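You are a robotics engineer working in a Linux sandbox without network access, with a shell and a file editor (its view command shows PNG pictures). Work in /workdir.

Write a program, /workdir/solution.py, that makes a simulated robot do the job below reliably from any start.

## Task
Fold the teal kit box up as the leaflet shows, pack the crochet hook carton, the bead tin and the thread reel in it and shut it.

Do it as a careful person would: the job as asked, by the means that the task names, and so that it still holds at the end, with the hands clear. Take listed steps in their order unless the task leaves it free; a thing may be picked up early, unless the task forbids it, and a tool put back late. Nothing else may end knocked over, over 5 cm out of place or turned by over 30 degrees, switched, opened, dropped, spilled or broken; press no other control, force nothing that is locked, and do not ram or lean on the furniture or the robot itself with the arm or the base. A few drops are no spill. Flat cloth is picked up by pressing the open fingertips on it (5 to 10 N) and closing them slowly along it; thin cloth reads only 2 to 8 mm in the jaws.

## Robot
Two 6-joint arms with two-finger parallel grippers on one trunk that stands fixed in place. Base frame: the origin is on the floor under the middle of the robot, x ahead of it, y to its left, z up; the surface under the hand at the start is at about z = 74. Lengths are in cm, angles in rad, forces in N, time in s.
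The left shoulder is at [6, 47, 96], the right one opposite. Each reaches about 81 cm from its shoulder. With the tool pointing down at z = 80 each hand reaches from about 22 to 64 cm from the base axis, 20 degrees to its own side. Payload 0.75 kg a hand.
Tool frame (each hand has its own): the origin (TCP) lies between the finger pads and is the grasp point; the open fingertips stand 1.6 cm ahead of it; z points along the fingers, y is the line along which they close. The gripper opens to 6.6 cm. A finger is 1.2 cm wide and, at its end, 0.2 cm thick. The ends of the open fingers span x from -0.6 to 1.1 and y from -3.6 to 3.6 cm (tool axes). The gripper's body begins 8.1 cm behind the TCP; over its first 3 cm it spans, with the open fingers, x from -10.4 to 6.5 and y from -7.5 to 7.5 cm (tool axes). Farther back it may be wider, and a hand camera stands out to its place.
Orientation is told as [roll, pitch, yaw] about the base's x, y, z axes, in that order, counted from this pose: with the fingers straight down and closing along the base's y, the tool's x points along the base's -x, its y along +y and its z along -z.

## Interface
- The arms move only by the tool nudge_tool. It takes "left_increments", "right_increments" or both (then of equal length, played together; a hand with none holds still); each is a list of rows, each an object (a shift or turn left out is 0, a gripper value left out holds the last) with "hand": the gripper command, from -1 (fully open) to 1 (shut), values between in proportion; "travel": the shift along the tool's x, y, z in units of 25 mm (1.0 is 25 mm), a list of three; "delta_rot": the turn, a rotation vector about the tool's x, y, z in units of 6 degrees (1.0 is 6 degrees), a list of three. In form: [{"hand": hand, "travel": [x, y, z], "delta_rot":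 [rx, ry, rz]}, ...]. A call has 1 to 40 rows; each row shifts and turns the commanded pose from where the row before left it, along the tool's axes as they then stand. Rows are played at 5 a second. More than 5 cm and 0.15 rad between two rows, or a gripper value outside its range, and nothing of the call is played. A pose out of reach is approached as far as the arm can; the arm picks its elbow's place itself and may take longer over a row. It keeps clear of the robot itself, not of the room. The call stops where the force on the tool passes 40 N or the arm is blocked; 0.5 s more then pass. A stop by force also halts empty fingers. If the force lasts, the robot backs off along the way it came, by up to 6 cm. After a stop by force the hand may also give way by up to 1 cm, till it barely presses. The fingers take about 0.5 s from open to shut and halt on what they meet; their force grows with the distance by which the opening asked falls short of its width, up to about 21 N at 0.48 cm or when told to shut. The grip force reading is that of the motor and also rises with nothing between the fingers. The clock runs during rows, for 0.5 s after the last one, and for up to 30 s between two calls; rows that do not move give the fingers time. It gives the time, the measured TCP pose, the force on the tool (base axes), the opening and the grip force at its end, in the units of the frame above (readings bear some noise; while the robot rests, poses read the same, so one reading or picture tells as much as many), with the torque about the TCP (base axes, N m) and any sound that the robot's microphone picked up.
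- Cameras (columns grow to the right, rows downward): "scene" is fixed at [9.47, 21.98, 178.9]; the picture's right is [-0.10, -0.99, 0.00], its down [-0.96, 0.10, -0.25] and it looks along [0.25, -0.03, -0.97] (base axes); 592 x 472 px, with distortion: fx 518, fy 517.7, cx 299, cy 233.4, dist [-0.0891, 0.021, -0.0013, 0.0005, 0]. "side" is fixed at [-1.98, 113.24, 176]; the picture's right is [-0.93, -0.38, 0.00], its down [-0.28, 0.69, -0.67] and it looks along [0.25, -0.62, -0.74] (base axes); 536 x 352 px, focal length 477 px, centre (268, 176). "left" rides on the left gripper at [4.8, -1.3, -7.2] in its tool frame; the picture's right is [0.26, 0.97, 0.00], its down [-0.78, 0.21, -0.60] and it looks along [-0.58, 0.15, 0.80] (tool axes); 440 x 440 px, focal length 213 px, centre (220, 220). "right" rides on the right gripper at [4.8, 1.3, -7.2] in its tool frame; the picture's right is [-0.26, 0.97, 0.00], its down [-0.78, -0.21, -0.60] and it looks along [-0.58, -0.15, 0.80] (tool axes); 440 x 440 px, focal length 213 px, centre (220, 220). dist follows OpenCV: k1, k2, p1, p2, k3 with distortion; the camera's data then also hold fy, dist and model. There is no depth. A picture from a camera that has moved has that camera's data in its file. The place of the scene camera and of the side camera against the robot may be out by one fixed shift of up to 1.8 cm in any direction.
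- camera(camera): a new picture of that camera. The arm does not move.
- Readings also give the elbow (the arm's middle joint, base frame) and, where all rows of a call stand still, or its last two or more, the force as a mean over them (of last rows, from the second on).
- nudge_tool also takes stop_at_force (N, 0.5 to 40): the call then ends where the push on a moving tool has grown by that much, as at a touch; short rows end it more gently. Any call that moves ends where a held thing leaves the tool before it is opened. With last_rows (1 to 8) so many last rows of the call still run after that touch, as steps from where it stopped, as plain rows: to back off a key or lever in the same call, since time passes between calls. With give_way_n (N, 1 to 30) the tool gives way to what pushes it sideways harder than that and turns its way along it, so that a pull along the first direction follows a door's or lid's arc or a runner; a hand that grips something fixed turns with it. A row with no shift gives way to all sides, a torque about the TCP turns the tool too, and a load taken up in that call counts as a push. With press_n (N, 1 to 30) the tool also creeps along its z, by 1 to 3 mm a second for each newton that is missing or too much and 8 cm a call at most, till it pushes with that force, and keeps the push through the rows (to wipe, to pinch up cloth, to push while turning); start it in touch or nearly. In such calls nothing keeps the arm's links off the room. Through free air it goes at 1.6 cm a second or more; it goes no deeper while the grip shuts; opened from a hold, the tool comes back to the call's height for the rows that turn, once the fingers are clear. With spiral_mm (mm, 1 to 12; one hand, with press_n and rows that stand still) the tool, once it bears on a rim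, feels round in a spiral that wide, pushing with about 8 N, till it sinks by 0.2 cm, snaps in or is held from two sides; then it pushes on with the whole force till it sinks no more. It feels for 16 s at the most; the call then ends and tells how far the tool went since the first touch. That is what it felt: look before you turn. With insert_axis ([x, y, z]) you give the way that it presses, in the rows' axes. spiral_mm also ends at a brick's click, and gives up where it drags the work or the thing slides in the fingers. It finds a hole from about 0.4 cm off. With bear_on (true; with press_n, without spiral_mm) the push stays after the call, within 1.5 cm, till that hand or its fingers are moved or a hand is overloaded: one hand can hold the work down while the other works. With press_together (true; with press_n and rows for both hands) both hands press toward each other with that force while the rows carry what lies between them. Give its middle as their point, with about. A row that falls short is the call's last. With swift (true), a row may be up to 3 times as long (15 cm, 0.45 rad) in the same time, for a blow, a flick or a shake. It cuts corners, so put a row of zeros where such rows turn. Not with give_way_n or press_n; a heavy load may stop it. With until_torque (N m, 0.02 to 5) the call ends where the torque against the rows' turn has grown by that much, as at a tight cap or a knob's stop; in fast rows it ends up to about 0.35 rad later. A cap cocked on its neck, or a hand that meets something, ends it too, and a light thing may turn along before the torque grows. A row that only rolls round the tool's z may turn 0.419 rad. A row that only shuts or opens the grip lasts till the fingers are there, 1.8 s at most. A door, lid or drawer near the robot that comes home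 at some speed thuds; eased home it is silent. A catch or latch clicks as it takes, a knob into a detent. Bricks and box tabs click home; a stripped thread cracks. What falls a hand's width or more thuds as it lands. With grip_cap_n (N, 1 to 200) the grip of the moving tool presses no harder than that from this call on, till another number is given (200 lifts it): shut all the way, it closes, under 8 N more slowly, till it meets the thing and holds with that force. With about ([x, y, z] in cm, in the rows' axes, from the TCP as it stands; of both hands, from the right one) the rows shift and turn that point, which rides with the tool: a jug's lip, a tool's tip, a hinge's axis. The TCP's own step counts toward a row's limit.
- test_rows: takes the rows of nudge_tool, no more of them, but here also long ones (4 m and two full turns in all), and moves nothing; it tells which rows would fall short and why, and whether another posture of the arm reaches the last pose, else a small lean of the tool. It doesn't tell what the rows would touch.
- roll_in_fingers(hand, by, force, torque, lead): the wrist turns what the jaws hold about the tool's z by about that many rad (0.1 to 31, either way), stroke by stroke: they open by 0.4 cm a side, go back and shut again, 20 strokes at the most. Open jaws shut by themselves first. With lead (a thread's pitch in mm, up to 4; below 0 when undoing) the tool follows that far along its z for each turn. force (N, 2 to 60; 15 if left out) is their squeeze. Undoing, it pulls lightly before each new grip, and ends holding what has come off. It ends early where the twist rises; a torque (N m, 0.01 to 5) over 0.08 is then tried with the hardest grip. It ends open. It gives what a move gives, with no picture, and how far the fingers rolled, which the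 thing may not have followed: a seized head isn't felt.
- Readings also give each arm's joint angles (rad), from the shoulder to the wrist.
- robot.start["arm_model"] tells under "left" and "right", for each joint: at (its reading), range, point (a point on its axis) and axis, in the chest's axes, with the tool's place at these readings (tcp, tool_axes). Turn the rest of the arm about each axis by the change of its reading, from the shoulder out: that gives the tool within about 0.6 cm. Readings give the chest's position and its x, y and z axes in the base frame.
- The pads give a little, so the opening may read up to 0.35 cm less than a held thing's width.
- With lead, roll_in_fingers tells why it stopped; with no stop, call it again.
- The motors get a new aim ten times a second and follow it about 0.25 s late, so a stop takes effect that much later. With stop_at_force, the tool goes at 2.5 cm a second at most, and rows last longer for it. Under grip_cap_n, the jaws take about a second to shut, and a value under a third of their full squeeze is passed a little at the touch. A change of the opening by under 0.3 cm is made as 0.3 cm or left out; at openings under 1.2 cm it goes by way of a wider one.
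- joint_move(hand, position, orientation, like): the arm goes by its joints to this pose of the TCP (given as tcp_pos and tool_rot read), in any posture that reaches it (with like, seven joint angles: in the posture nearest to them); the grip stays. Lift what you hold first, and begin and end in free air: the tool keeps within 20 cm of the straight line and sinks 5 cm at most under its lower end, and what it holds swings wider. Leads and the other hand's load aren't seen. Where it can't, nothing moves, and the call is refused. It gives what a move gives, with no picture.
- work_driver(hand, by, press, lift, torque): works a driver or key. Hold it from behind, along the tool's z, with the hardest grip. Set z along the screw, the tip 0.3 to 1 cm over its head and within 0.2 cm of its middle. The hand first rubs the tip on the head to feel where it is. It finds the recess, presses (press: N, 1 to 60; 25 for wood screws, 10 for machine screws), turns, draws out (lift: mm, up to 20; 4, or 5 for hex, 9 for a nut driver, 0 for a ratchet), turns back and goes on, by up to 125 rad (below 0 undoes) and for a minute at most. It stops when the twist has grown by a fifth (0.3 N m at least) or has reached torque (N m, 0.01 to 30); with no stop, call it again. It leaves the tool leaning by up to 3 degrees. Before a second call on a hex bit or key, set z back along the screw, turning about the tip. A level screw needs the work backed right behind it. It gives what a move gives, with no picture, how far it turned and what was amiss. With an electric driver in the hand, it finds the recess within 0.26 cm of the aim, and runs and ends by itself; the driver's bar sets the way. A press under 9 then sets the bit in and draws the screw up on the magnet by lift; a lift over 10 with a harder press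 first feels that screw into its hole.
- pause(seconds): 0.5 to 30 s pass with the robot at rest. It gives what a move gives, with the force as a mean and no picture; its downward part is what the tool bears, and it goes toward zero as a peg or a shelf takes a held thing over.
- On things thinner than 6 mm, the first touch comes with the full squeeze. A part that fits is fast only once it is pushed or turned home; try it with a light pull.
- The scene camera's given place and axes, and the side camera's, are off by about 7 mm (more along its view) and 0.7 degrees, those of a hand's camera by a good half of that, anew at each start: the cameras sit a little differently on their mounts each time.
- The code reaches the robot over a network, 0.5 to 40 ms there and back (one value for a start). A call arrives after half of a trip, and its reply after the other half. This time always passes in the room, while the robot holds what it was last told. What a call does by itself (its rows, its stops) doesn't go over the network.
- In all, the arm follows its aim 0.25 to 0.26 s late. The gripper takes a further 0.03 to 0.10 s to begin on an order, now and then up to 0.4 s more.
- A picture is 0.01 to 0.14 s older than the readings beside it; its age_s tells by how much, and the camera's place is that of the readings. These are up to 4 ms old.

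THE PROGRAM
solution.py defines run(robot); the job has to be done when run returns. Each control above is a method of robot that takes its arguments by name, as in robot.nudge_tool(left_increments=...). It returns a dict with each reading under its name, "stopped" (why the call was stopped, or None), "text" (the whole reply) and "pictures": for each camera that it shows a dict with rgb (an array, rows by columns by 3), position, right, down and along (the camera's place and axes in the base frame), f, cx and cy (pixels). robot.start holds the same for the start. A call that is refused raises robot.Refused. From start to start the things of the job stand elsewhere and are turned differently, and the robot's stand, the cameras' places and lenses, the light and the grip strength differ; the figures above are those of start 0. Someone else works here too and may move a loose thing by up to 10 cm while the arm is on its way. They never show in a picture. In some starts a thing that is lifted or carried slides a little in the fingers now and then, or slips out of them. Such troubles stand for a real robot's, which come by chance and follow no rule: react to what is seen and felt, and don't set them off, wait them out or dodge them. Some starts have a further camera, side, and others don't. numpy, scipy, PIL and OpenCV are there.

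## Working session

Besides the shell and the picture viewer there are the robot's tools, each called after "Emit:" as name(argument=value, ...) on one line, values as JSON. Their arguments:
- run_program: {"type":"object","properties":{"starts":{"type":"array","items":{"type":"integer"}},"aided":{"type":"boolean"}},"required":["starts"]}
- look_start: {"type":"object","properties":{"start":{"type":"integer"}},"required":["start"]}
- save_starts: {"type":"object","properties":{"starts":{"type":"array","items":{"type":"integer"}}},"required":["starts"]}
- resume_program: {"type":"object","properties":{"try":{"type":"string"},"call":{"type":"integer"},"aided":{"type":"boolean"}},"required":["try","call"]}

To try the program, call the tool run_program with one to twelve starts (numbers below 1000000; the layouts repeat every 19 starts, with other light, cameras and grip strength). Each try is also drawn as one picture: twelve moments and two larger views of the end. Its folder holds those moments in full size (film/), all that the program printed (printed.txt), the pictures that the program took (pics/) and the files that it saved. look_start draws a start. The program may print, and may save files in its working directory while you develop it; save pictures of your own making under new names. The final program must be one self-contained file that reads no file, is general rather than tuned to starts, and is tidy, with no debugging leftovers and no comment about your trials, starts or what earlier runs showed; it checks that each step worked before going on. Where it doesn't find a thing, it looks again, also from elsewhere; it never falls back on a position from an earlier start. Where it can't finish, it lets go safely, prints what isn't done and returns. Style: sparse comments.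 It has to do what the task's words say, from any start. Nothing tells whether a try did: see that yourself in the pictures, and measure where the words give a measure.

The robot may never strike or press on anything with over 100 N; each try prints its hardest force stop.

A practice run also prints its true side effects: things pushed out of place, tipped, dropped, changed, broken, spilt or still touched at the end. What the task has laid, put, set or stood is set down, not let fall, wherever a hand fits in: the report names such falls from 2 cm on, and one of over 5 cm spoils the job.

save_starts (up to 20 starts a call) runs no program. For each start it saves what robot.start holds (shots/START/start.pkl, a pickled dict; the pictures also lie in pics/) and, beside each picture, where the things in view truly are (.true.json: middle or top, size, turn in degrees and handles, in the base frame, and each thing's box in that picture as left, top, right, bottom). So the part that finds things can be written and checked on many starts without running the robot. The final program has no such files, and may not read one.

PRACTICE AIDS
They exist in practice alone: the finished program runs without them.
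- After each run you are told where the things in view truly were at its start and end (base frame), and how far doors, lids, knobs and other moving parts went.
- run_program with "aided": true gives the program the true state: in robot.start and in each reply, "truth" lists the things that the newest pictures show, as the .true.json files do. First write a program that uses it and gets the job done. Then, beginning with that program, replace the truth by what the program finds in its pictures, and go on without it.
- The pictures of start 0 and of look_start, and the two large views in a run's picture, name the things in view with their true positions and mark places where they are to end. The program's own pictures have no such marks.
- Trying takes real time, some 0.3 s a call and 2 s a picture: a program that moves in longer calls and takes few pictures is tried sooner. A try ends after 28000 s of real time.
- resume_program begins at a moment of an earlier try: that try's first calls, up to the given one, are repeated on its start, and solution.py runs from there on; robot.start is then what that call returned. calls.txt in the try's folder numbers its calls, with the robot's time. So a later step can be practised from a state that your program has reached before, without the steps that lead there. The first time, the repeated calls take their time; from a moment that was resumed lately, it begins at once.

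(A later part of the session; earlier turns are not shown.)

```bash
cd /workdir && ls src && wc -l src/*.py
```

```text
a_geom.py
b_model.py
c_track.py
d_items.py
e_hands.py
f_bench.py
g_fold.py
h_job.py
  164 src/a_geom.py
  188 src/b_model.py
  254 src/c_track.py
   95 src/d_items.py
  211 src/e_hands.py
  313 src/f_bench.py
  461 src/g_fold.py
  111 src/h_job.py
 1797 total
```

```bash
cd /workdir && cat src/g_fold.py
```

```text
# ---------------------------------------------------------------- folding

# A point of the crease, the way the flap lies from it, its length, how far inside a finger may stand,
# and how tightly the jaws may close on it.
Flap = namedtuple('Flap', 'u v outward length depth tightest', defaults=[.3])
FLAPS = {'near side': Flap(-8.6, 1, (-1, 0), 5.4, 4.3), 'far side': Flap(8.6, 2, (1, 0), 5.4, 4.3),
         'near wing': Flap(-8.25, 23.5, (-1, 0), 4.75, 3.8), 'far wing': Flap(8.25, 23.5, (1, 0), 4.75, 3.8),
         'inner': Flap(-2, -14.1, (0, -1), 5.5, 4.3), 'flap': Flap(0, 30.1, (0, 1), 4.65, 3.8, 1.3)}


def on_front(wall, bend, along):
    """A place on the inner wall, seen from the front crease, for given angles of the front and the inner wall."""
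    return (vec(0, .075) + 5.41 * polar(wall) + .49 * polar(wall + bend / 2) + along * polar(wall + bend)
            + .075 * polar(wall + bend - 90))


def on_lid(wall, lid, along, off=0.0, flap=0.0, down=0.0):
    """A place (v, h) on the lid or, down from its end, on its flap."""
    return (vec(8.45, .075) + 5.4 * polar(wall) + along * polar(wall + lid) + off * polar(wall + lid - 90)
            + down * polar(wall + lid + flap))


class Folder(Bench):
    """Creases the card. It springs back by about 40 %, so every fold is overbent and then measured."""

    def angle(self, name):
        return self.box[name] + (self.box['top'] if name == 'inner' else 0)

    def crease(self, name):
        flap = FLAPS[name]

        def reach(crease):
            return margin('left', [crease.inner((-d, 0), roll, span) for d, span in ((.5, OPEN), (4.5, 1))
                                   for roll in range(-3, 46, 3)])

        creases = [Crease('left', self.box.point(flap.u, flap.v), self.box.direction(*flap.outward), pitch)
                   for pitch in (0, 10, 15, 20, 25, 30, 35)]
        return next((crease for crease in creases if reach(crease) > 0), max(creases, key=reach))

    def land(self, crease, depth, roll, over, force):
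        """Stands the inner fingertip on the card, depth inside the crease. Returns where it is aimed."""
        hands, place = self.hands, vec(-depth, CARD)
        hands.travel('left', crease.inner(place + (0, over + 1.5), roll, OPEN), crease.inner(place + (0, over), roll, OPEN))
        touch = place + (0, .2 * (roll < 0))
        hands.move('left', crease.inner(touch + (0, .5), roll, OPEN), crease.inner(touch, roll, OPEN),
                   crease.inner(touch, roll, OPEN, force), step=1)
        return place

    def skim(self, crease, place, roll, force):
        """Rolls the hand till the outer fingertip, which stood on the table, only just clears it."""
        hands = self.hands
        table = max(crease.tip(hands, 1)[1], crease.tip(hands, -1)[1] - .25)
        roll += max(0, -2 - crease.roll(hands))
        for n in range(10):
            clearance = crease.tip(hands, 1)[1] - table
            if n and .008 < clearance < .05:
                break
            roll += .4 if clearance <= .008 else -max(.25, 6 * clearance)
            hands.move('left', crease.inner(place, roll, OPEN, force))
        return roll

    def squeeze(self, crease, place, roll, force, least, cap):
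        hands = self.hands
        while hands.gap('left') > least + .3:
            gap = max(least, hands.gap('left') - 1.5)
            spans = np.linspace(hands.gap('left'), gap, 5)[1:]
            hands.move('left', *[crease.inner(place, roll, span, force) for span in spans], cap=cap)
            if hands.gap('left') > gap + .3:
                break

    def let_spring(self, crease, place, roll, force):
        gap = self.hands.gap('left')
        way = [crease.inner(place, roll + (2 - roll) * k * k, min(OPEN, gap + (OPEN - gap) * 1.3 * k), force * (1 - k))
               for k in np.linspace(0, 1, 10)[1:]]
        self.hands.move('left', *way, crease.inner(place + (0, 7), 2, OPEN), step=3, turn=7.4, cap=200)

    def lever_up(self, name):
        """Takes the flap between a fingertip inside the crease and one at its edge, and rolls the hand inward."""
        hands, flap, crease, rest = self.hands, FLAPS[name], self.crease(name), max(0, self.angle(name))
        flat = rest < 10
        force, pinch = (vec(0, -24), 10) if flat else (vec(0, -17), 7)
        depth = min(OPEN - flap.length * cos(rest) - (.55 if rest < 30 else .7), flap.depth)
        roll = -3 if flat else .5
        place = self.land(crease, depth, roll, flap.length * sin(rest) + 1.2, force)
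        if flat:
            roll = self.skim(crease, place, roll, force)
        if rest < 20:
            span, force = flap.length * cos(rest) + depth, force - (1, 0)
            hands.move('left', *[crease.inner(place, roll, s, force, s - span + .8) for s in ((OPEN + span) / 2, span)], cap=pinch)
        else:
            self.squeeze(crease, place, roll, force, depth + .4, 8)
        gap = hands.gap('left')
        edge_on = gap > depth + 1.2
        rolls = roll + vec(1.5, 3.5, 6, 9, 12, 16, 20, 25, 30, 35, 40, 45) if flat else np.linspace(roll, 45, 10)[1:]
        way = [crease.inner(place, r, gap if edge_on else depth * cos(r) + .4, force * (1 - r / 150), edge_on) for r in rolls]
        hands.move('left', *way, turn=7, cap=pinch if edge_on else 12)
        if not flat:
            self.squeeze(crease, place, rolls[-1], .7 * force, flap.tightest, 7 if edge_on else 14)
        self.let_spring(crease, place, rolls[-1], .7 * force)

    def overbend(self, name, gap):
        """Presses a standing flap nearly flat onto the inner finger and holds it there."""
        flap, crease, force = FLAPS[name], self.crease(name), vec(0, -16)
        depth = min(flap.depth, OPEN - flap.length * cos(self.angle(name)) - .95)
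        place = self.land(crease, depth, 1, 6.2, force)
        way = [crease.inner(place, roll, depth * cos(roll) + .4, force) for roll in np.linspace(1, 42, 10)]
        way += [crease.inner(place, 42, span, .8 * force) for span in [*np.linspace(way[-1].gap, gap, 5)] + [gap] * 22]
        self.hands.move('left', *way, turn=7)
        self.let_spring(crease, place, 42, .5 * force)

    def fold_flap(self, name, least, place, gap=1.6):
        """Works a flap up till it rests at the least angle or more. Each stroke drags the box, so it is put back."""
        box, flap = self.box, FLAPS[name]
        self.watch()
        self.check(('left', 'right'), .6 * flap.u, flap.v)
        for _ in range(16):
            if self.angle(name) >= least:
                return
            if max(box['near side'], box['far side']) > 60:
                self.slide_box(place, 2.6)
            rest = self.angle(name)
            if flap.depth + flap.length * cos(rest) < OPEN - .45:
                self.overbend(name, gap)
                gap = max(gap - .25, .6)
                box.expect(name, box[name] + 6, 12)
            else:
                self.lever_up(name)
                box.expect(name, box[name] + 15, 25)
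            box.guess({ear: (box[ear] - 10, 12) for ear in FOLDS if PANELS[ear].parent == name and rest > 36})
            self.check(('left', 'right'), .6 * flap.u, flap.v, name)
        raise Setback(f'the {name} does not stay up')

    def hold_down(self, u, v, lean, spin=0, bearing=0):
        point = self.box.point(u, v, CARD)
        touch = tip_at(point, leaning('left', point, lean, spin, bearing), 0, x=0)
        self.hands.travel('left', shifted(touch, 1.2 * UP))
        self.hands.move('left', touch, touch._replace(force=-18 * UP), step=.7)

    def twist_ear(self, end):
        """Pinches a front ear from above and turns it in, as far as the wrist allows."""
        box, hands, side, name = self.box, self.hands, END[end] + ' side', END[end] + ' front ear'
        outward, ahead, hinge = box.direction(end, 0), box.direction(0, -1), box.point(8.6 * end, -8.3, .08)

        def pose(wall, fold, flip, lean, gap=None):
            upward, inward = outward * cos(wall) + UP * sin(wall), UP * cos(wall) - outward * sin(wall)
            along = ahead * cos(fold) + inward * sin(fold)
            point = hinge + 3.5 * upward + 3.8 * along
            slant = np.tan(np.radians(lean)) * (along @ unit((SHOULDER['right'] - point) * FLAT))
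            return tip_at(point, frame(-upward - slant * along, flip * cross(upward, along)), gap)

        def turn(last, *grip):
            # lifted at first, so that the ear's lower edge passes over the front wall's
            return [shifted(pose(85, fold, *grip), np.interp(fold, (30, 90), (.6, 0)) * UP) for fold in np.linspace(box[name], last, 14)]

        def ease(plan):
            way = turn(*plan)
            joints = [inverse('right', p, R) for p, R, *_ in way]
            if margin('right', way) < -1.2 or np.abs(np.diff([q[5] for q in joints])).max() > 2:
                return -99
            return plan[0] / 30 + min(0, margin('right', way)) - .01 * plan[2] - .01 * max(abs(q[5]) for q in joints)

        plans = [(last, flip, lean) for last in (162, 90) if last > box[name] + 60 for flip in (1, -1) for lean in (0, 10, 20, 30)]
        last, *grip = plan = max(plans, key=ease)
        if ease(plan) < -50:
            raise Setback(f'the {name} is out of reach')
        astride, way, rest = pose(box[side], box[name], *grip, 4), turn(last, *grip), .58 * last - 6
        hands.travel('right', shifted(astride, 3.5 * UP))
        hands.move('right', astride)
        hands.move('right', astride._replace(gap=0))
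        if hands.move('right', way[0], *way, *way[-1:] * 6, turn=7.4, tries=1):
            hands.move('right', *[pose(86, fold, *grip) for fold in np.linspace(last, rest + 7, 5)], pose(86, rest, *grip, 2.5), turn=7.4)
        free = hands.aim['right']._replace(gap=3)
        hands.move('right', free, free, shifted(free, 5 * UP), shifted(free, 9 * UP)._replace(gap=OPEN), step=3)

    def fold_front_ears(self):
        box, hands = self.box, self.hands
        self.slide_box(PACKING_PLACE)
        for end in (-1, 1):
            name = END[end] + ' front ear'
            for _ in range(5):
                if box[name] > 76:
                    break
                if 'left' not in hands.pressing:
                    self.watch()
                    self.hold_down(0, 21, 20)
                    box.loosen(name, 6)
                    self.check(('right',), 0, -8, name)
                self.twist_ear(end)
                box.loosen(END[end] + ' side', 5)
                box.expect(name, 65, 35)
                self.check(('right',), 4 * end, -8, name)
            else:
                raise Setback(f'the {name} does not stay in')
        self.watch()
        if 'left' in hands.pressing:
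            self.let_up('left')

    def crease_front(self):
        """Raises the front wall by the inner wall so that it keeps a bend and a finger fits under it."""
        box, hands, first, rest = self.box, self.hands, self.box['front'], self.angle('inner') + 4
        crease = Crease('right', box.point(0, -8.45), box.direction(0, -1))

        def at(wall, bend, gap=None):
            return crease.middle(on_front(wall, bend, 3.8), np.clip(wall + bend - 90, -44, 15), gap)

        astride, low, high = at(first, rest, 3), max(rest, 44 - first), max(rest - 20, 32)
        hands.travel('right', shifted(astride, -3.5 * astride.R[:, 2]))
        hands.move('right', astride, step=1)
        hands.move('right', at(first, low, 0), cap=14)
        way = [at(*stage) for stage in np.linspace((first, low), (80, high), 9)]
        hands.move('right', *way, *way[-1:] * 6, at(62, high), at(44, high))
        free = at(44, high, 4)
        hands.move('right', free, free, shifted(free, -4.5 * free.R[:, 2]), cap=200)
        self.watch()
        box.guess({'front': (32, 14), 'inner': (high - box['top'], 12)})
        self.check(('right',), 0, -12, 'front')

    def roll_front_over(self, crease):
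        """One finger raises the front wall while the other bends the inner wall over the ears and down."""
        box, hands, rest = self.box, self.hands, self.angle('inner')

        def astride(wall, bend, along, low):
            place = on_front(wall, bend, along) + (.15, .2)
            drop = min(place[1] - low, .76 * OPEN)
            across = max(.1 + low * cos(wall) / sin(wall) - place[0], .84 * drop)
            return crease.inner(place, -np.degrees(np.arctan2(drop, across)), np.hypot(across, drop))

        risen = max(rest - 5, min(rest + 30, 100))
        way = [astride(*stage) for stage in np.linspace((box['front'], rest, 2.6, 2.3), (76, risen, 3.55, 3.5), 6)]
        way += [astride(wall, bend, 3.55, low) for wall, bend, low in ((78, 78, 3.8), (79, 95, 3.8), (81, 110, 3.8), (83, 125, 3.7),
                                                                       (86, 138, 3.2), (88, 150, 2.7)) if bend > risen]
        hands.travel('right', shifted(way[0], box.direction(0, -4, 2)), shifted(way[0], box.direction(0, -1.5, 1)))
        hands.move('right', *way, crease.outer((.15, 2), 0, 1.9), step=.7)
        hands.move('right', *[crease.outer((.1, 2), 0, span) for span in (1.4, .9, .6, .6)])
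        hands.move('right', *[hands.aim['right']._replace(gap=0)] * 3, cap=12)

    def press_home(self):
        """Presses on top of the pinched wall and eases the pinch till the tabs click into their slots."""
        box, hands = self.box, self.hands
        fingers = unit(box.direction(.66, -.27, -1))
        top = tip_at(box.point(-6.1, -8.3, 5.85), frame(fingers, cross(fingers, cross(UP, fingers))), 0)
        touch, before = hands.aim['left']._replace(force=np.zeros(3)), hands.pose('right')
        up, near = shifted(touch, box.direction(-5, 2, 7)), shifted(top, box.direction(-2, 3, 3))
        hands.move('left', touch, up, *swing('left', up, near), *[shifted(top, 2 * UP)] * 2, turn=7.4)
        hands.trim('left')
        after = hands.pose('right')
        top = top._replace(p=after.p + after.R @ before.R.T @ (top.p - before.p))
        hands.move('left', shifted(top, UP), top, step=.5)
        for force, pinch in ((14, 5), (19, 5), (23, 3), (5, 12), (19, 6), (23, 4)):
            hands.move('left', top._replace(force=-force * UP), tries=1)
            if 'click' not in hands.heard:
                hands.move('right', *[hands.aim['right']._replace(gap=0)] * 5, cap=pinch, tries=1)
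            if 'click' in hands.heard:
                break
        hands.move('left', top, shifted(top, 1.5 * UP), shifted(top, box.direction(-4, 7, 4)))

    def fold_front(self):
        box, hands = self.box, self.hands
        self.slide_box(PACKING_PLACE, 1.5)
        self.watch()
        self.hold_down(-2, 6, 30, 180, -38)
        box.loosen('inner', 3)
        self.check(('right',), 0, -12)
        if box['front'] < 26:
            self.crease_front()
        if box['front'] < 26:
            raise Setback('the front wall does not stay up')
        crease, hands.heard = Crease('right', box.point(4.5, -8.45), box.direction(0, -1)), ''
        self.roll_front_over(crease)
        if .4 < hands.gap('right') < .9:
            self.press_home()
        free = crease.outer((.4, crease.tip(hands, 1)[1]), 0, OPEN)
        hands.move('right', free, free, free, crease.outer((1, 9), 0, OPEN), step=1, cap=200)
        if 'left' in hands.pressing:
            self.let_up('left')
        hands.stow('left')
        self.watch()
        walls = [END[end] + part for end in END for part in (' side', ' front ear')]
        locked = {'front': (90, 1), 'top': (93, 1), 'inner': (87, 1), **{name: (90, 1) for name in walls}}
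        sprung = {'front': (55, 25), 'top': (35, 15), 'inner': (75, 25), **{name: (88, 5) for name in walls}}
        self.check(('right',), 0, -5, 'front', guesses=[locked if 'click' in hands.heard else sprung])
        if box['front'] < 82 or self.angle('inner') < 160:
            raise Setback('the inner wall has not locked')
        box.guess(locked)

    def from_outside(self):
        return frame(self.box.direction(0, sin(58), -cos(58)), self.box.direction(-1, 0))

    def bear_on_front(self):
        """Leans on the top of the front wall with the flanks of the right fingers."""
        box, R = self.box, self.from_outside()
        touch = Way(box.point(0, -8.2, 5.55) - R @ vec(1.35, 0, .2), R, 4)
        self.hands.travel('right', shifted(touch, box.direction(0, -.7, 2)))
        self.hands.move('right', shifted(touch, box.direction(0, -.7)), touch._replace(force=box.direction(0, 5, -14)), step=.5)

    def leave_front(self):
        touch = self.hands.aim['right']._replace(force=np.zeros(3))
        self.hands.move('right', touch, shifted(touch, .8 * UP), shifted(touch, self.box.direction(0, -4.5, 1.5)))

    def sweep_ear(self, end):
        """Pushes a back ear round with the shut fingers."""
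        box, hands = self.box, self.hands
        R = leaning('left', box.point(6 * end, 8), 12)

        def at(fold, h=3.2):
            return tip_at(box.point(end * (8.6 - 4 * sin(fold)), 8.22 + 4 * cos(fold), h), R, 0)

        first = box[END[end] + ' back ear'] - 28
        hands.travel('left', at(first, 7))
        hands.move('left', *map(at, np.linspace(first, 147, 12)), *[at(147)] * 10, *map(at, np.linspace(147, 65, 5)), at(65, 8))

    def fold_back_ears(self):
        box = self.box
        self.hands.stow('left')
        self.bear_on_front()
        box.jostle()
        for end in END:
            box.loosen(END[end] + ' back ear', 6)
        self.inspect('left', 0, 9)
        for end in (1, -1):
            name = END[end] + ' back ear'
            for _ in range(4):
                if box[name] > 80:
                    break
                self.sweep_ear(end)
                box.jostle()
                box.expect(name, 65, 35)
                self.inspect('left', 4 * end, 9, folds=[name])
            else:
                raise Setback(f'the {name} does not stay in')
        self.leave_front()

    def crease_back(self):
        """Raises the lid by its flap so that the back wall keeps a bend."""
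        box, hands = self.box, self.hands
        self.slide_box(PACKING_PLACE, 2)
        hands.stow('left')
        self.bear_on_front()
        box.jostle()
        self.inspect('left', 0, 22)
        crease, first = Crease('left', box.point(0, 0), box.direction(0, 1), 20), box['back']

        def at(wall, gap=None):
            return crease.middle(on_lid(wall, box['lid'], 16.25, 0, box['flap'], 2.6), min(.8 * wall, 42), gap)

        hands.travel('left', shifted(at(first, 3.5), 4 * UP))
        hands.move('left', at(first))
        hands.move('left', at(first, 0), cap=14)
        hands.move('left', *map(at, np.linspace(first, 65, 8)), *[at(65)] * 6, *map(at, np.linspace(65, 20, 4)))
        hands.move('left', at(20, 4), at(20, 4), shifted(at(20, 4), 6 * UP), cap=200)
        self.leave_front()
        box.jostle()
        box.guess({'back': (14, 8), 'lid': (4, 6), 'flap': (box['flap'], 5)})
        self.watch()
        self.inspect('left', 0, 20, 'right', folds=['back'])
        if not self.lid_is_lifted():
            raise Setback('the back wall does not stay up')

    def lid_is_lifted(self):
        return self.box['back'] + .75 * self.box['lid'] >= 10

    def bring_lid_over(self):
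        """Carries the lid over from behind. Returns whether its wings have entered the box."""
        box, hands = self.box, self.hands
        crease = Crease('left', box.point(0, 0), box.direction(0, 1))

        def behind(wall, lid, along, lean=55):
            return crease.middle(on_lid(wall, lid, along, .2), -lean, 0)

        # the wall must stand before the lid is bent, or the wings land on the back ears
        bent = np.clip(box['lid'], 18, 55)
        hands.travel('left', behind(5, 0, 21, 42))
        hands.move('left', behind(5, 0, 17, 42), behind(10, 0, 15.3, 44), behind(25, 0, 15.3, 48), behind(40, 8, 14),
                   behind(50, 14, 10), behind(58, 10, 4), *[behind(wall, 0, -.7) for wall in (66, 78, 88)], step=1.2)
        hands.move('left', behind(88, bent, .3), behind(89, bent + 5, 2), behind(90, min(bent + 18, 58), 4.5),
                   *[behind(90, max(bent, 52), 8)] * 2, step=.8)
        if np.linalg.norm(hands.pose('left').p - hands.aim['left'].p) > 1.1:
            return False
        return hands.move('left', self.on_top(56), self.on_top(58), step=.7, tries=1)

    def on_top(self, lid, u=0, v=1):
        """The shut left fingers on the lid, over (u, v)."""
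        crease = Crease('left', self.box.point(u, 0), self.box.direction(0, 1))
        return crease.middle((v, 5.55 + (8.45 - v) * cos(lid) / sin(lid)), -55, 0)

    def tuck_flap(self):
        """Lowers the lid while the right fingertips steer its flap in behind the front wall."""
        box, hands = self.box, self.hands

        def beside(lid, out, below):
            v, h = on_lid(90, lid, 16.25 + out, -below)
            return tip_at(box.point(0, v - .15, h), self.from_outside(), 4, x=-.3)

        hands.move('right', beside(65, 6, 5), beside(65, 5, 3.2))
        hands.move('left', self.on_top(65), step=.5)
        finger = box.point(0, 1)
        box.jostle(.7, 2)
        if not self.look('right', guesses=[{'back': (90, 2), 'lid': (65, 4), 'flap': (74, 7)}]) or box['back'] < 80:
            return
        # the finger goes straight down, as it would drag the box along if it slid
        u, v, _ = (finger - box.point(0, 0)) @ about(UP, box['yaw'])
        hands.move('left', self.on_top(65, u, v), step=.5)
        hands.move('right', beside(65, 2, 3.2), beside(65, -1.5, 2.9), step=.7)
        stages = ((69, -1.5, 2.8), (72, -1.35, 2.7), (75, -1.1, 2.45), (78, -.8, 2.05), (80, -.5, 1.7))
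        hands.go({'left': [self.on_top(stage[0], u, v) for stage in stages], 'right': [beside(*stage) for stage in stages]})
        hands.move('right', beside(80, 2.8, 1), beside(70, 7, 1.2))
        hands.move('left', self.on_top(85, u, v), self.on_top(89, u, v), step=.5)

    def leave_lid(self):
        here = self.hands.aim['left']
        self.hands.move('left', *[shifted(here, self.box.direction(0, v, h)) for v, h in ((0, 1.5), (4, 10), (12, 12))])

    def lower_lid(self):
        box, hands = self.box, self.hands
        if box['back'] < 80 or box['lid'] < 50:
            if not self.lid_is_lifted():
                self.crease_back()
            self.bear_on_front()
            box.jostle()
            self.inspect('left', 0, 15)
            entered = self.bring_lid_over()
            if not entered:
                self.leave_lid()
            self.leave_front()
        else:
            hands.travel('right', tip_at(box.point(0, -14, 8), self.from_outside(), 4))
            hands.travel('left', self.on_top(min(box['lid'], 63) - 10))
            hands.move('left', self.on_top(60), step=.5)
            entered = True
        if entered:
            self.tuck_flap()
            self.leave_lid()
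        self.check_lid()

    def press_lid(self):
        point = self.box.point(0, -4.5, 5.15)
        touch = tip_at(point, leaning('left', point, 25), OPEN)
        self.hands.travel('left', shifted(touch, 3.5 * UP))
        self.hands.move('left', touch, *[touch._replace(force=-6 * UP)] * 3, step=.5)
        self.let_up('left', 5)
        self.check_lid()

    def check_lid(self):
        self.hands.stow('left')
        self.watch()
        self.check(('right',), 0, -4, guesses=[{'back': (88, 2), 'lid': (90, 6), 'flap': (86, 4)},
                                              {'back': (88, 3), 'lid': (60, 8), 'flap': (75, 8)},
                                              {'back': (16, 7), 'lid': (7, 7), 'flap': (74, 7)},
                                              {'back': (45, 12), 'lid': (36, 12), 'flap': (74, 8)}])

    def shut(self):
        def ajar():
            return 180 - self.box['back'] - self.box['lid']

        self.check_lid()
        if ajar() > 14:
            self.lower_lid()
        if ajar() <= 14:
            self.press_lid()
        if ajar() > 7:
            raise Setback('the lid does not stay shut')
```

```bash
cd /workdir && awk '/== 12/,0' runs/064_start53/trace.txt | grep -v "\. travel" | cut -c1-190 | head -70
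```

```text
601 == 12 shut the lid
604   BLIND sr q0.22 0.27 20 c29 (39.2 -2.2 -0) d(-0.01 0.04 -0.1) bw 88~2[15] l 90~6[2] fl 86~4[66] 
604   BLIND sr q0.21 0.23 22 c29 (39.2 -2.2 -0) d(-0.01 0.04 -0.1) bw 88~3[15] l 60~8[2] fl 75~8[66] 
604   SEE sr q0.04 0.00 2 c141 (39.1 -2.2 -0) d(-0.02 0.00 -0.2) bw 13~4[15] l 2~5[2] fl 67~4[66] 
604   SEE sr q0.04 0.00 15 c155 (39.1 -2.2 -0) d(-0.01 0.03 -0.2) bw 11~5[15] l 6~7[2] fl 66~4[66] 
604 bear_on_front
606   . bear_on_front  R8 (0.07 -6.90 5.68) g3.98/0 F[-2, -11, 24] fw=91 t=96 iw=84 bw=15 fl=66 ns=90 nfe=91 nbe=92 fs=90 ffe=91 fbe=91 box [39.1, -2.3, 74.1] 0.0 t0
609   SEE sl q0.02 0.01 2 c266 (39.2 -2.2 0) d(0.07 -0.12 0.1) bw 16~2[15] l 0~2[2] fl 65~2[66] 
609 bring_lid_over
611   . bring_lid_over  L34 (-0.09 9.19 4.52) g0.00/23 F[-10, 8, 5] fw=91 t=96 iw=84 bw=85 l=5 nw=98 nfe=90 nbe=92 fw=90 ffe=90 fbe=91 box [39.1, -2.2, 74.1] 0.0 t0
612   . bring_lid_over  L15 (-0.16 2.52 10.42) g0.00/24 F[-9, 10, 4] fw=90 t=96 iw=84 bw=90 l=52 fl=65 nw=98 nfe=90 fw=90 ffe=90 fbe=92 box [39.1, -2.1, 74.1] 0.0 t0
613   . bring_lid_over  L3 (-0.21 1.21 10.13) g0.00/24 F[-8, 9, 5] fw=90 t=96 iw=84 bw=90 l=58 fl=65 nw=98 nfe=90 fw=90 ffe=90 fbe=92 box [39.1, -2.1, 74.1] 0.0 t0
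614   .   R8 (-0.29 -10.93 7.35) g4.00/0 F[8, 7, -7] fw=90 t=95 iw=84 bw=90 l=59 fl=65 nw=98 nfe=90 fw=90 ffe=90 fbe=92 box [39.1, -2.1, 74.1] 0.0 t0
614 tuck_flap
615   . tuck_flap  R5 (-0.03 -12.70 11.31) g4.00/0 F[2, -1, -7] fw=90 t=95 iw=84 bw=90 l=59 fl=65 nw=98 nbe=93 fs=90 fw=90 fbe=92 box [39.1, -2.1, 74.1] 0.0 t0
616   . tuck_flap  L3 (-0.23 1.10 9.03) g0.00/24 F[-7, 8, 6] fw=90 t=95 bw=90 l=66 fl=65 ns=90 nw=98 nbe=93 fs=90 fw=90 fbe=92 box [39.1, -2.1, 74.1] 0.0 t0
618   SEE sr q0.06 0.05 4 c235 (39.2 -2.2 0) d(0.06 -0.21 0.4) bw 90~1[90] l 68~1[66] fl 73~2[65] 
619   . tuck_flap  L1 (-0.20 1.04 8.94) g0.00/24 F[5, -4, -1] fw=90 t=95 bw=90 l=66 fl=65 ns=90 nw=98 nbe=93 fs=90 fw=90 fbe=92 box [39.1, -2.1, 74.1] 0.0 t0
620   . tuck_flap  R11 (0.05 -6.78 8.68) g4.00/0 F[-8, -8, 5] fw=90 t=95 iw=84 bw=86 l=73 fl=91 nw=98 nfe=90 fw=90 ffe=90 fbe=91 box [39.1, -1.7, 74.1] 0.0 t0
621   . tuck_flap  L5 (0.02 0.57 8.19) g0.00/23 F[-10, 10, 15] R5 (-0.25 -7.93 6.08) g4.00/0 F[2, 3, 4] fw=90 t=95 iw=84 bw=90 l=73 fl=90 nw=98 nfe=90 fs=90 fw=90 ffe=90 box [39.3, -1.6, 74.
622   . tuck_flap  R5 (-0.29 -14.36 11.87) g4.00/0 F[9, 5, -6] t=95 iw=84 bw=90 l=73 fl=90 ns=90 nw=98 nbe=90 fs=90 fw=90 fbe=90 box [39.3, -1.6, 74.1] 0.0 t0
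623   . tuck_flap  L4 (0.27 0.24 8.16) g0.00/24 F[-10, 10, 20] t=95 iw=84 bw=90 l=73 fl=90 ns=90 nw=98 nbe=90 fs=90 fw=90 fbe=90 box [39.5, -1.9, 74.1] 0.0 t0
624   .   L11 (-0.20 12.90 17.69) g0.00/24 F[11, -8, -4] fw=90 t=95 iw=84 bw=48 l=42 fl=58 nw=98 nfe=90 nbe=89 fw=90 ffe=90 box [39.5, -1.9, 74.1] 0.0 t0
628   BLIND sr q0.11 0.26 152 c29 (39.2 -2.2 0) d(-0.34 -0.41 0.4) bw 88~2[48] l 90~6[42] fl 86~4[58] 
628   BLIND sr q0.07 0.01 61 c29 (39.2 -2.2 0) d(-0.34 -0.41 0.4) bw 88~3[48] l 60~8[42] fl 75~8[58] 
628   SEE sr q0.05 0.00 45 c187 (39.5 -2.0 0) d(-0.02 -0.22 0.2) bw 52~3[48] l 36~3[42] fl 70~4[58] 
628   SEE sr q0.04 0.00 1 c142 (39.5 -1.9 0) d(-0.01 -0.14 0.2) bw 52~3[48] l 37~4[42] fl 71~5[58] 
629   .   L3 (-11.02 46.67 22.60) g6.60/0 F[4, -1, -1] fw=90 t=95 iw=84 l=42 fl=58 ns=90 nw=98 nfe=90 fs=90 ffe=90 box [39.5, -1.9, 74.1] 0.0 t0
630   .   R3 (-1.77 -35.30 16.35) g6.60/0 F[10, -1, -4] fw=90 t=95 iw=84 l=42 fl=58 ns=90 nw=98 nfe=90 fs=90 ffe=90 box [39.5, -1.9, 74.1] 0.0 t0
632   BLIND sr q0.11 0.27 149 c29 (39.5 -1.9 0) d(-0.01 -0.14 0.2) bw 88~2[48] l 90~6[42] fl 86~4[58] 
632   BLIND sr q0.07 0.01 60 c29 (39.5 -1.9 0) d(-0.01 -0.14 0.2) bw 88~3[48] l 60~8[42] fl 75~8[58] 
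632   SEE sr q0.05 0.00 45 c187 (39.6 -2.0 0) d(0.01 -0.21 0.1) bw 50~3[48] l 39~3[42] fl 70~4[58] 
632   SEE sr q0.04 0.00 1 c143 (39.6 -1.9 0) d(-0.00 -0.13 0.1) bw 50~3[48] l 39~4[42] fl 69~5[58] 
632 bear_on_front
634   . bear_on_front  R8 (-0.01 -6.84 5.71) g4.03/0 F[-4, -14, 27] fw=91 t=96 iw=84 bw=49 ns=90 nw=98 nfe=91 nbe=89 fs=90 ffe=91 fbe=89 box [39.5, -1.8, 74.1] 0.0 t0
637   SEE sl q0.06 0.02 1 c280 (39.6 -1.9 -0) d(0.09 -0.23 -0.4) bw 48~1[49] l 42~1[42] fl 66~2[58] 
637 bring_lid_over
639   . bring_lid_over  L34 (-0.08 8.96 4.36) g0.00/23 F[-9, 8, 5] fw=91 t=96 iw=84 bw=90 l=43 fl=58 ns=90 nfe=90 nbe=90 ffe=90 fbe=90 box [39.5, -1.7, 74.1] 0.0 t0
640   . bring_lid_over  L15 (-0.11 2.25 10.12) g0.00/24 F[0, 1, -5] fw=90 t=96 iw=84 bw=87 l=57 fl=58 nw=98 nfe=90 nbe=94 fw=90 ffe=90 box [39.7, -2.4, 74.1] -2.0 t0
641   . bring_lid_over  L3 (-0.09 1.01 9.93) g0.00/23 F[-11, 12, 7] fw=90 t=96 iw=84 bw=88 l=62 fl=59 nw=98 nfe=90 nbe=94 fw=90 ffe=90 box [39.7, -2.4, 74.1] -2.0 t0
642   .   R8 (-0.05 -10.95 7.20) g4.00/0 F[8, 6, -8] fw=90 t=95 iw=84 bw=87 l=63 fl=53 nw=98 nfe=90 nbe=94 fw=90 ffe=90 box [39.8, -2.4, 74.1] -1.0 t0
642 tuck_flap
643   . tuck_flap  R5 (0.19 -12.77 11.23) g4.00/0 F[-1, -1, -7] fw=90 t=95 iw=84 bw=87 l=63 fl=53 ns=90 nw=98 nbe=94 fw=90 fbe=92 box [39.8, -2.4, 74.1] -1.0 t0
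644   . tuck_flap  L3 (-0.00 0.87 8.84) g0.00/23 F[-3, 4, 6] fw=90 t=95 iw=84 bw=87 l=71 fl=53 ns=90 nw=98 nbe=94 fw=90 fbe=92 box [39.8, -2.4, 74.1] -1.0 t0
646   SEE sr q0.06 0.05 14 c222 (39.9 -2.4 -0) d(0.05 -0.10 1.0) bw 88~1[87] l 70~1[71] fl 53~1[53] 
647   . tuck_flap  L1 (-0.40 1.48 8.38) g0.00/23 F[3, -2, 4] fw=90 t=95 iw=84 bw=86 l=73 fl=53 ns=90 nw=98 nbe=92 fw=90 fbe=92 box [39.8, -2.4, 74.1] -1.0 t0
648   . tuck_flap  R10 (0.12 -6.73 8.60) g4.00/0 F[-8, -7, 5] fw=90 t=95 iw=84 bw=87 l=76 fl=85 nw=98 nfe=90 nbe=90 fw=90 ffe=90 box [39.9, -1.7, 74.1] 0.0 t0
649   . tuck_flap  L5 (-0.37 1.36 6.45) g0.00/23 F[-8, 7, 6] R5 (-0.09 -7.99 5.98) g4.00/0 F[2, 3, 4] fw=90 t=95 iw=84 bw=90 l=84 fl=61 nw=98 nfe=90 nbe=90 fw=90 ffe=90 box [39.8, -1.5, 74.1
650   . tuck_flap  R5 (-0.12 -14.21 11.87) g4.00/0 F[9, 5, -6] t=95 iw=84 bw=90 l=84 fl=61 ns=90 nw=98 nbe=90 fs=90 fw=90 fbe=90 box [39.8, -1.5, 74.1] -1.0 t0
651   . tuck_flap  L3 (-0.16 1.19 6.00) g0.00/24 F[-9, 9, 10] t=95 iw=84 bw=90 l=87 fl=33 ns=90 nw=98 nbe=90 fs=90 fw=90 fbe=90 box [39.8, -1.5, 74.1] -1.0 t0
652   .   L11 (-0.36 13.43 17.24) g0.00/24 F[11, -7, -5] fw=90 t=95 iw=84 bw=82 l=54 fl=52 nw=98 nfe=90 nbe=89 fw=90 ffe=90 box [39.8, -1.5, 74.1] -1.0 t0
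656   SEE sr q0.15 0.00 40 c198 (40.0 -1.4 -1) d(0.18 0.04 -0.3) bw 83~2[82] l 55~2[54] fl 85~3[52] 
656   SEE sr q0.13 0.00 4 c160 (40.0 -1.3 -1) d(0.13 0.08 -0.2) bw 84~2[82] l 53~2[54] fl 74~5[52] 
656   BLIND sr q0.45 0.10 65 c29 (39.9 -2.4 -0) d(0.05 -1.00 1.0) bw 16~7[82] l 7~7[54] fl 74~7[52] 
656   SEE sr q0.14 0.00 12 c168 (40.0 -1.5 -1) d(0.16 -0.12 -0.1) bw 79~3[82] l 58~3[54] fl 73~5[52] 
657   .   L3 (-12.33 45.72 22.17) g6.60/0 F[10, 0, 3] fw=90 t=95 iw=84 l=54 fl=52 ns=90 nw=98 nfe=90 fw=90 ffe=90 box [39.8, -1.5, 74.1] -1.0 t0
658   .   R3 (-1.47 -36.08 16.11) g6.60/0 F[10, -3, -5] fw=90 t=95 iw=84 l=54 fl=52 ns=90 nw=98 nfe=90 fw=90 ffe=90 box [39.8, -1.5, 74.1] -1.0 t0
660   SEE sr q0.12 0.00 39 c191 (40.0 -1.3 -1) d(0.18 0.05 -0.2) bw 83~2[82] l 55~2[54] fl 86~4[52] 
660   SEE sr q0.08 0.00 3 c152 (40.0 -1.3 -2) d(0.15 0.12 -0.6) bw 84~2[82] l 53~2[54] fl 75~5[52] 
660   BLIND sr q0.42 0.10 67 c29 (40.0 -1.3 -1) d(0.13 0.08 -0.2) bw 16~7[82] l 7~7[54] fl 74~7[52] 
660   SEE sr q0.08 0.00 12 c161 (40.0 -1.4 -1) d(0.15 -0.05 -0.2) bw 80~3[82] l 58~3[54] fl 72~5[52] 
663   .   L8 (-0.11 0.95 9.75) g0.00/24 F[2, -2, 4] fw=90 t=95 iw=84 bw=85 l=67 fl=53 nw=98 nfe=90 fw=90 ffe=90 fbe=89 box [39.8, -1.5, 74.1] -1.0 t0
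663 tuck_flap
664   . tuck_flap  R3 (0.15 -12.59 11.29) g4.00/0 F[-1, -1, -7] fw=90 t=95 iw=84 bw=86 l=67 fl=53 nw=98 nbe=89 fs=90 fw=90 fbe=89 box [39.8, -1.5, 74.1] -1.0 t0
665   . tuck_flap  L2 (-0.16 1.01 8.84) g0.00/24 F[-1, 2, 4] fw=90 t=95 iw=84 bw=86 l=72 fl=53 nw=98 nbe=89 fs=90 fw=90 fbe=89 box [39.8, -1.5, 74.1] -1.0 t0
667   SEE sr q0.07 0.05 17 c216 (39.9 -1.5 0) d(0.03 -0.11 1.3) bw 88~1[86] l 70~1[72] fl 53~1[53] 
668   . tuck_flap  L1 (0.23 1.42 8.80) g0.00/24 F[11, -8, -7] fw=90 t=95 iw=84 bw=86 l=72 fl=53 nw=98 nbe=89 fs=90 fw=90 fbe=89 box [39.8, -1.5, 74.1] -1.0 t0
669   . tuck_flap  R11 (0.29 -6.62 8.78) g4.00/0 F[-8, -7, 5] fw=90 t=95 iw=84 bw=86 l=73 fl=88 nw=98 nfe=90 fw=90 ffe=90 fbe=89 box [39.8, -0.8, 74.1] 0.0 t0
670   . tuck_flap  L5 (0.56 0.85 8.05) g0.00/24 F[-10, 9, 13] R5 (0.16 -7.72 6.22) g4.00/0 F[2, 2, 4] fw=90 t=95 iw=84 bw=90 l=74 fl=87 nw=98 nfe=90 fs=90 fw=90 ffe=90 box [40.2, -0.8, 74.1]
671   . tuck_flap  R5 (-0.12 -14.12 11.93) g4.00/0 F[9, 5, -7] t=95 iw=84 bw=89 l=82 fl=67 ns=90 nw=98 nbe=90 fs=90 fw=90 fbe=90 box [40.2, -0.8, 74.1] 0.0 t0
```

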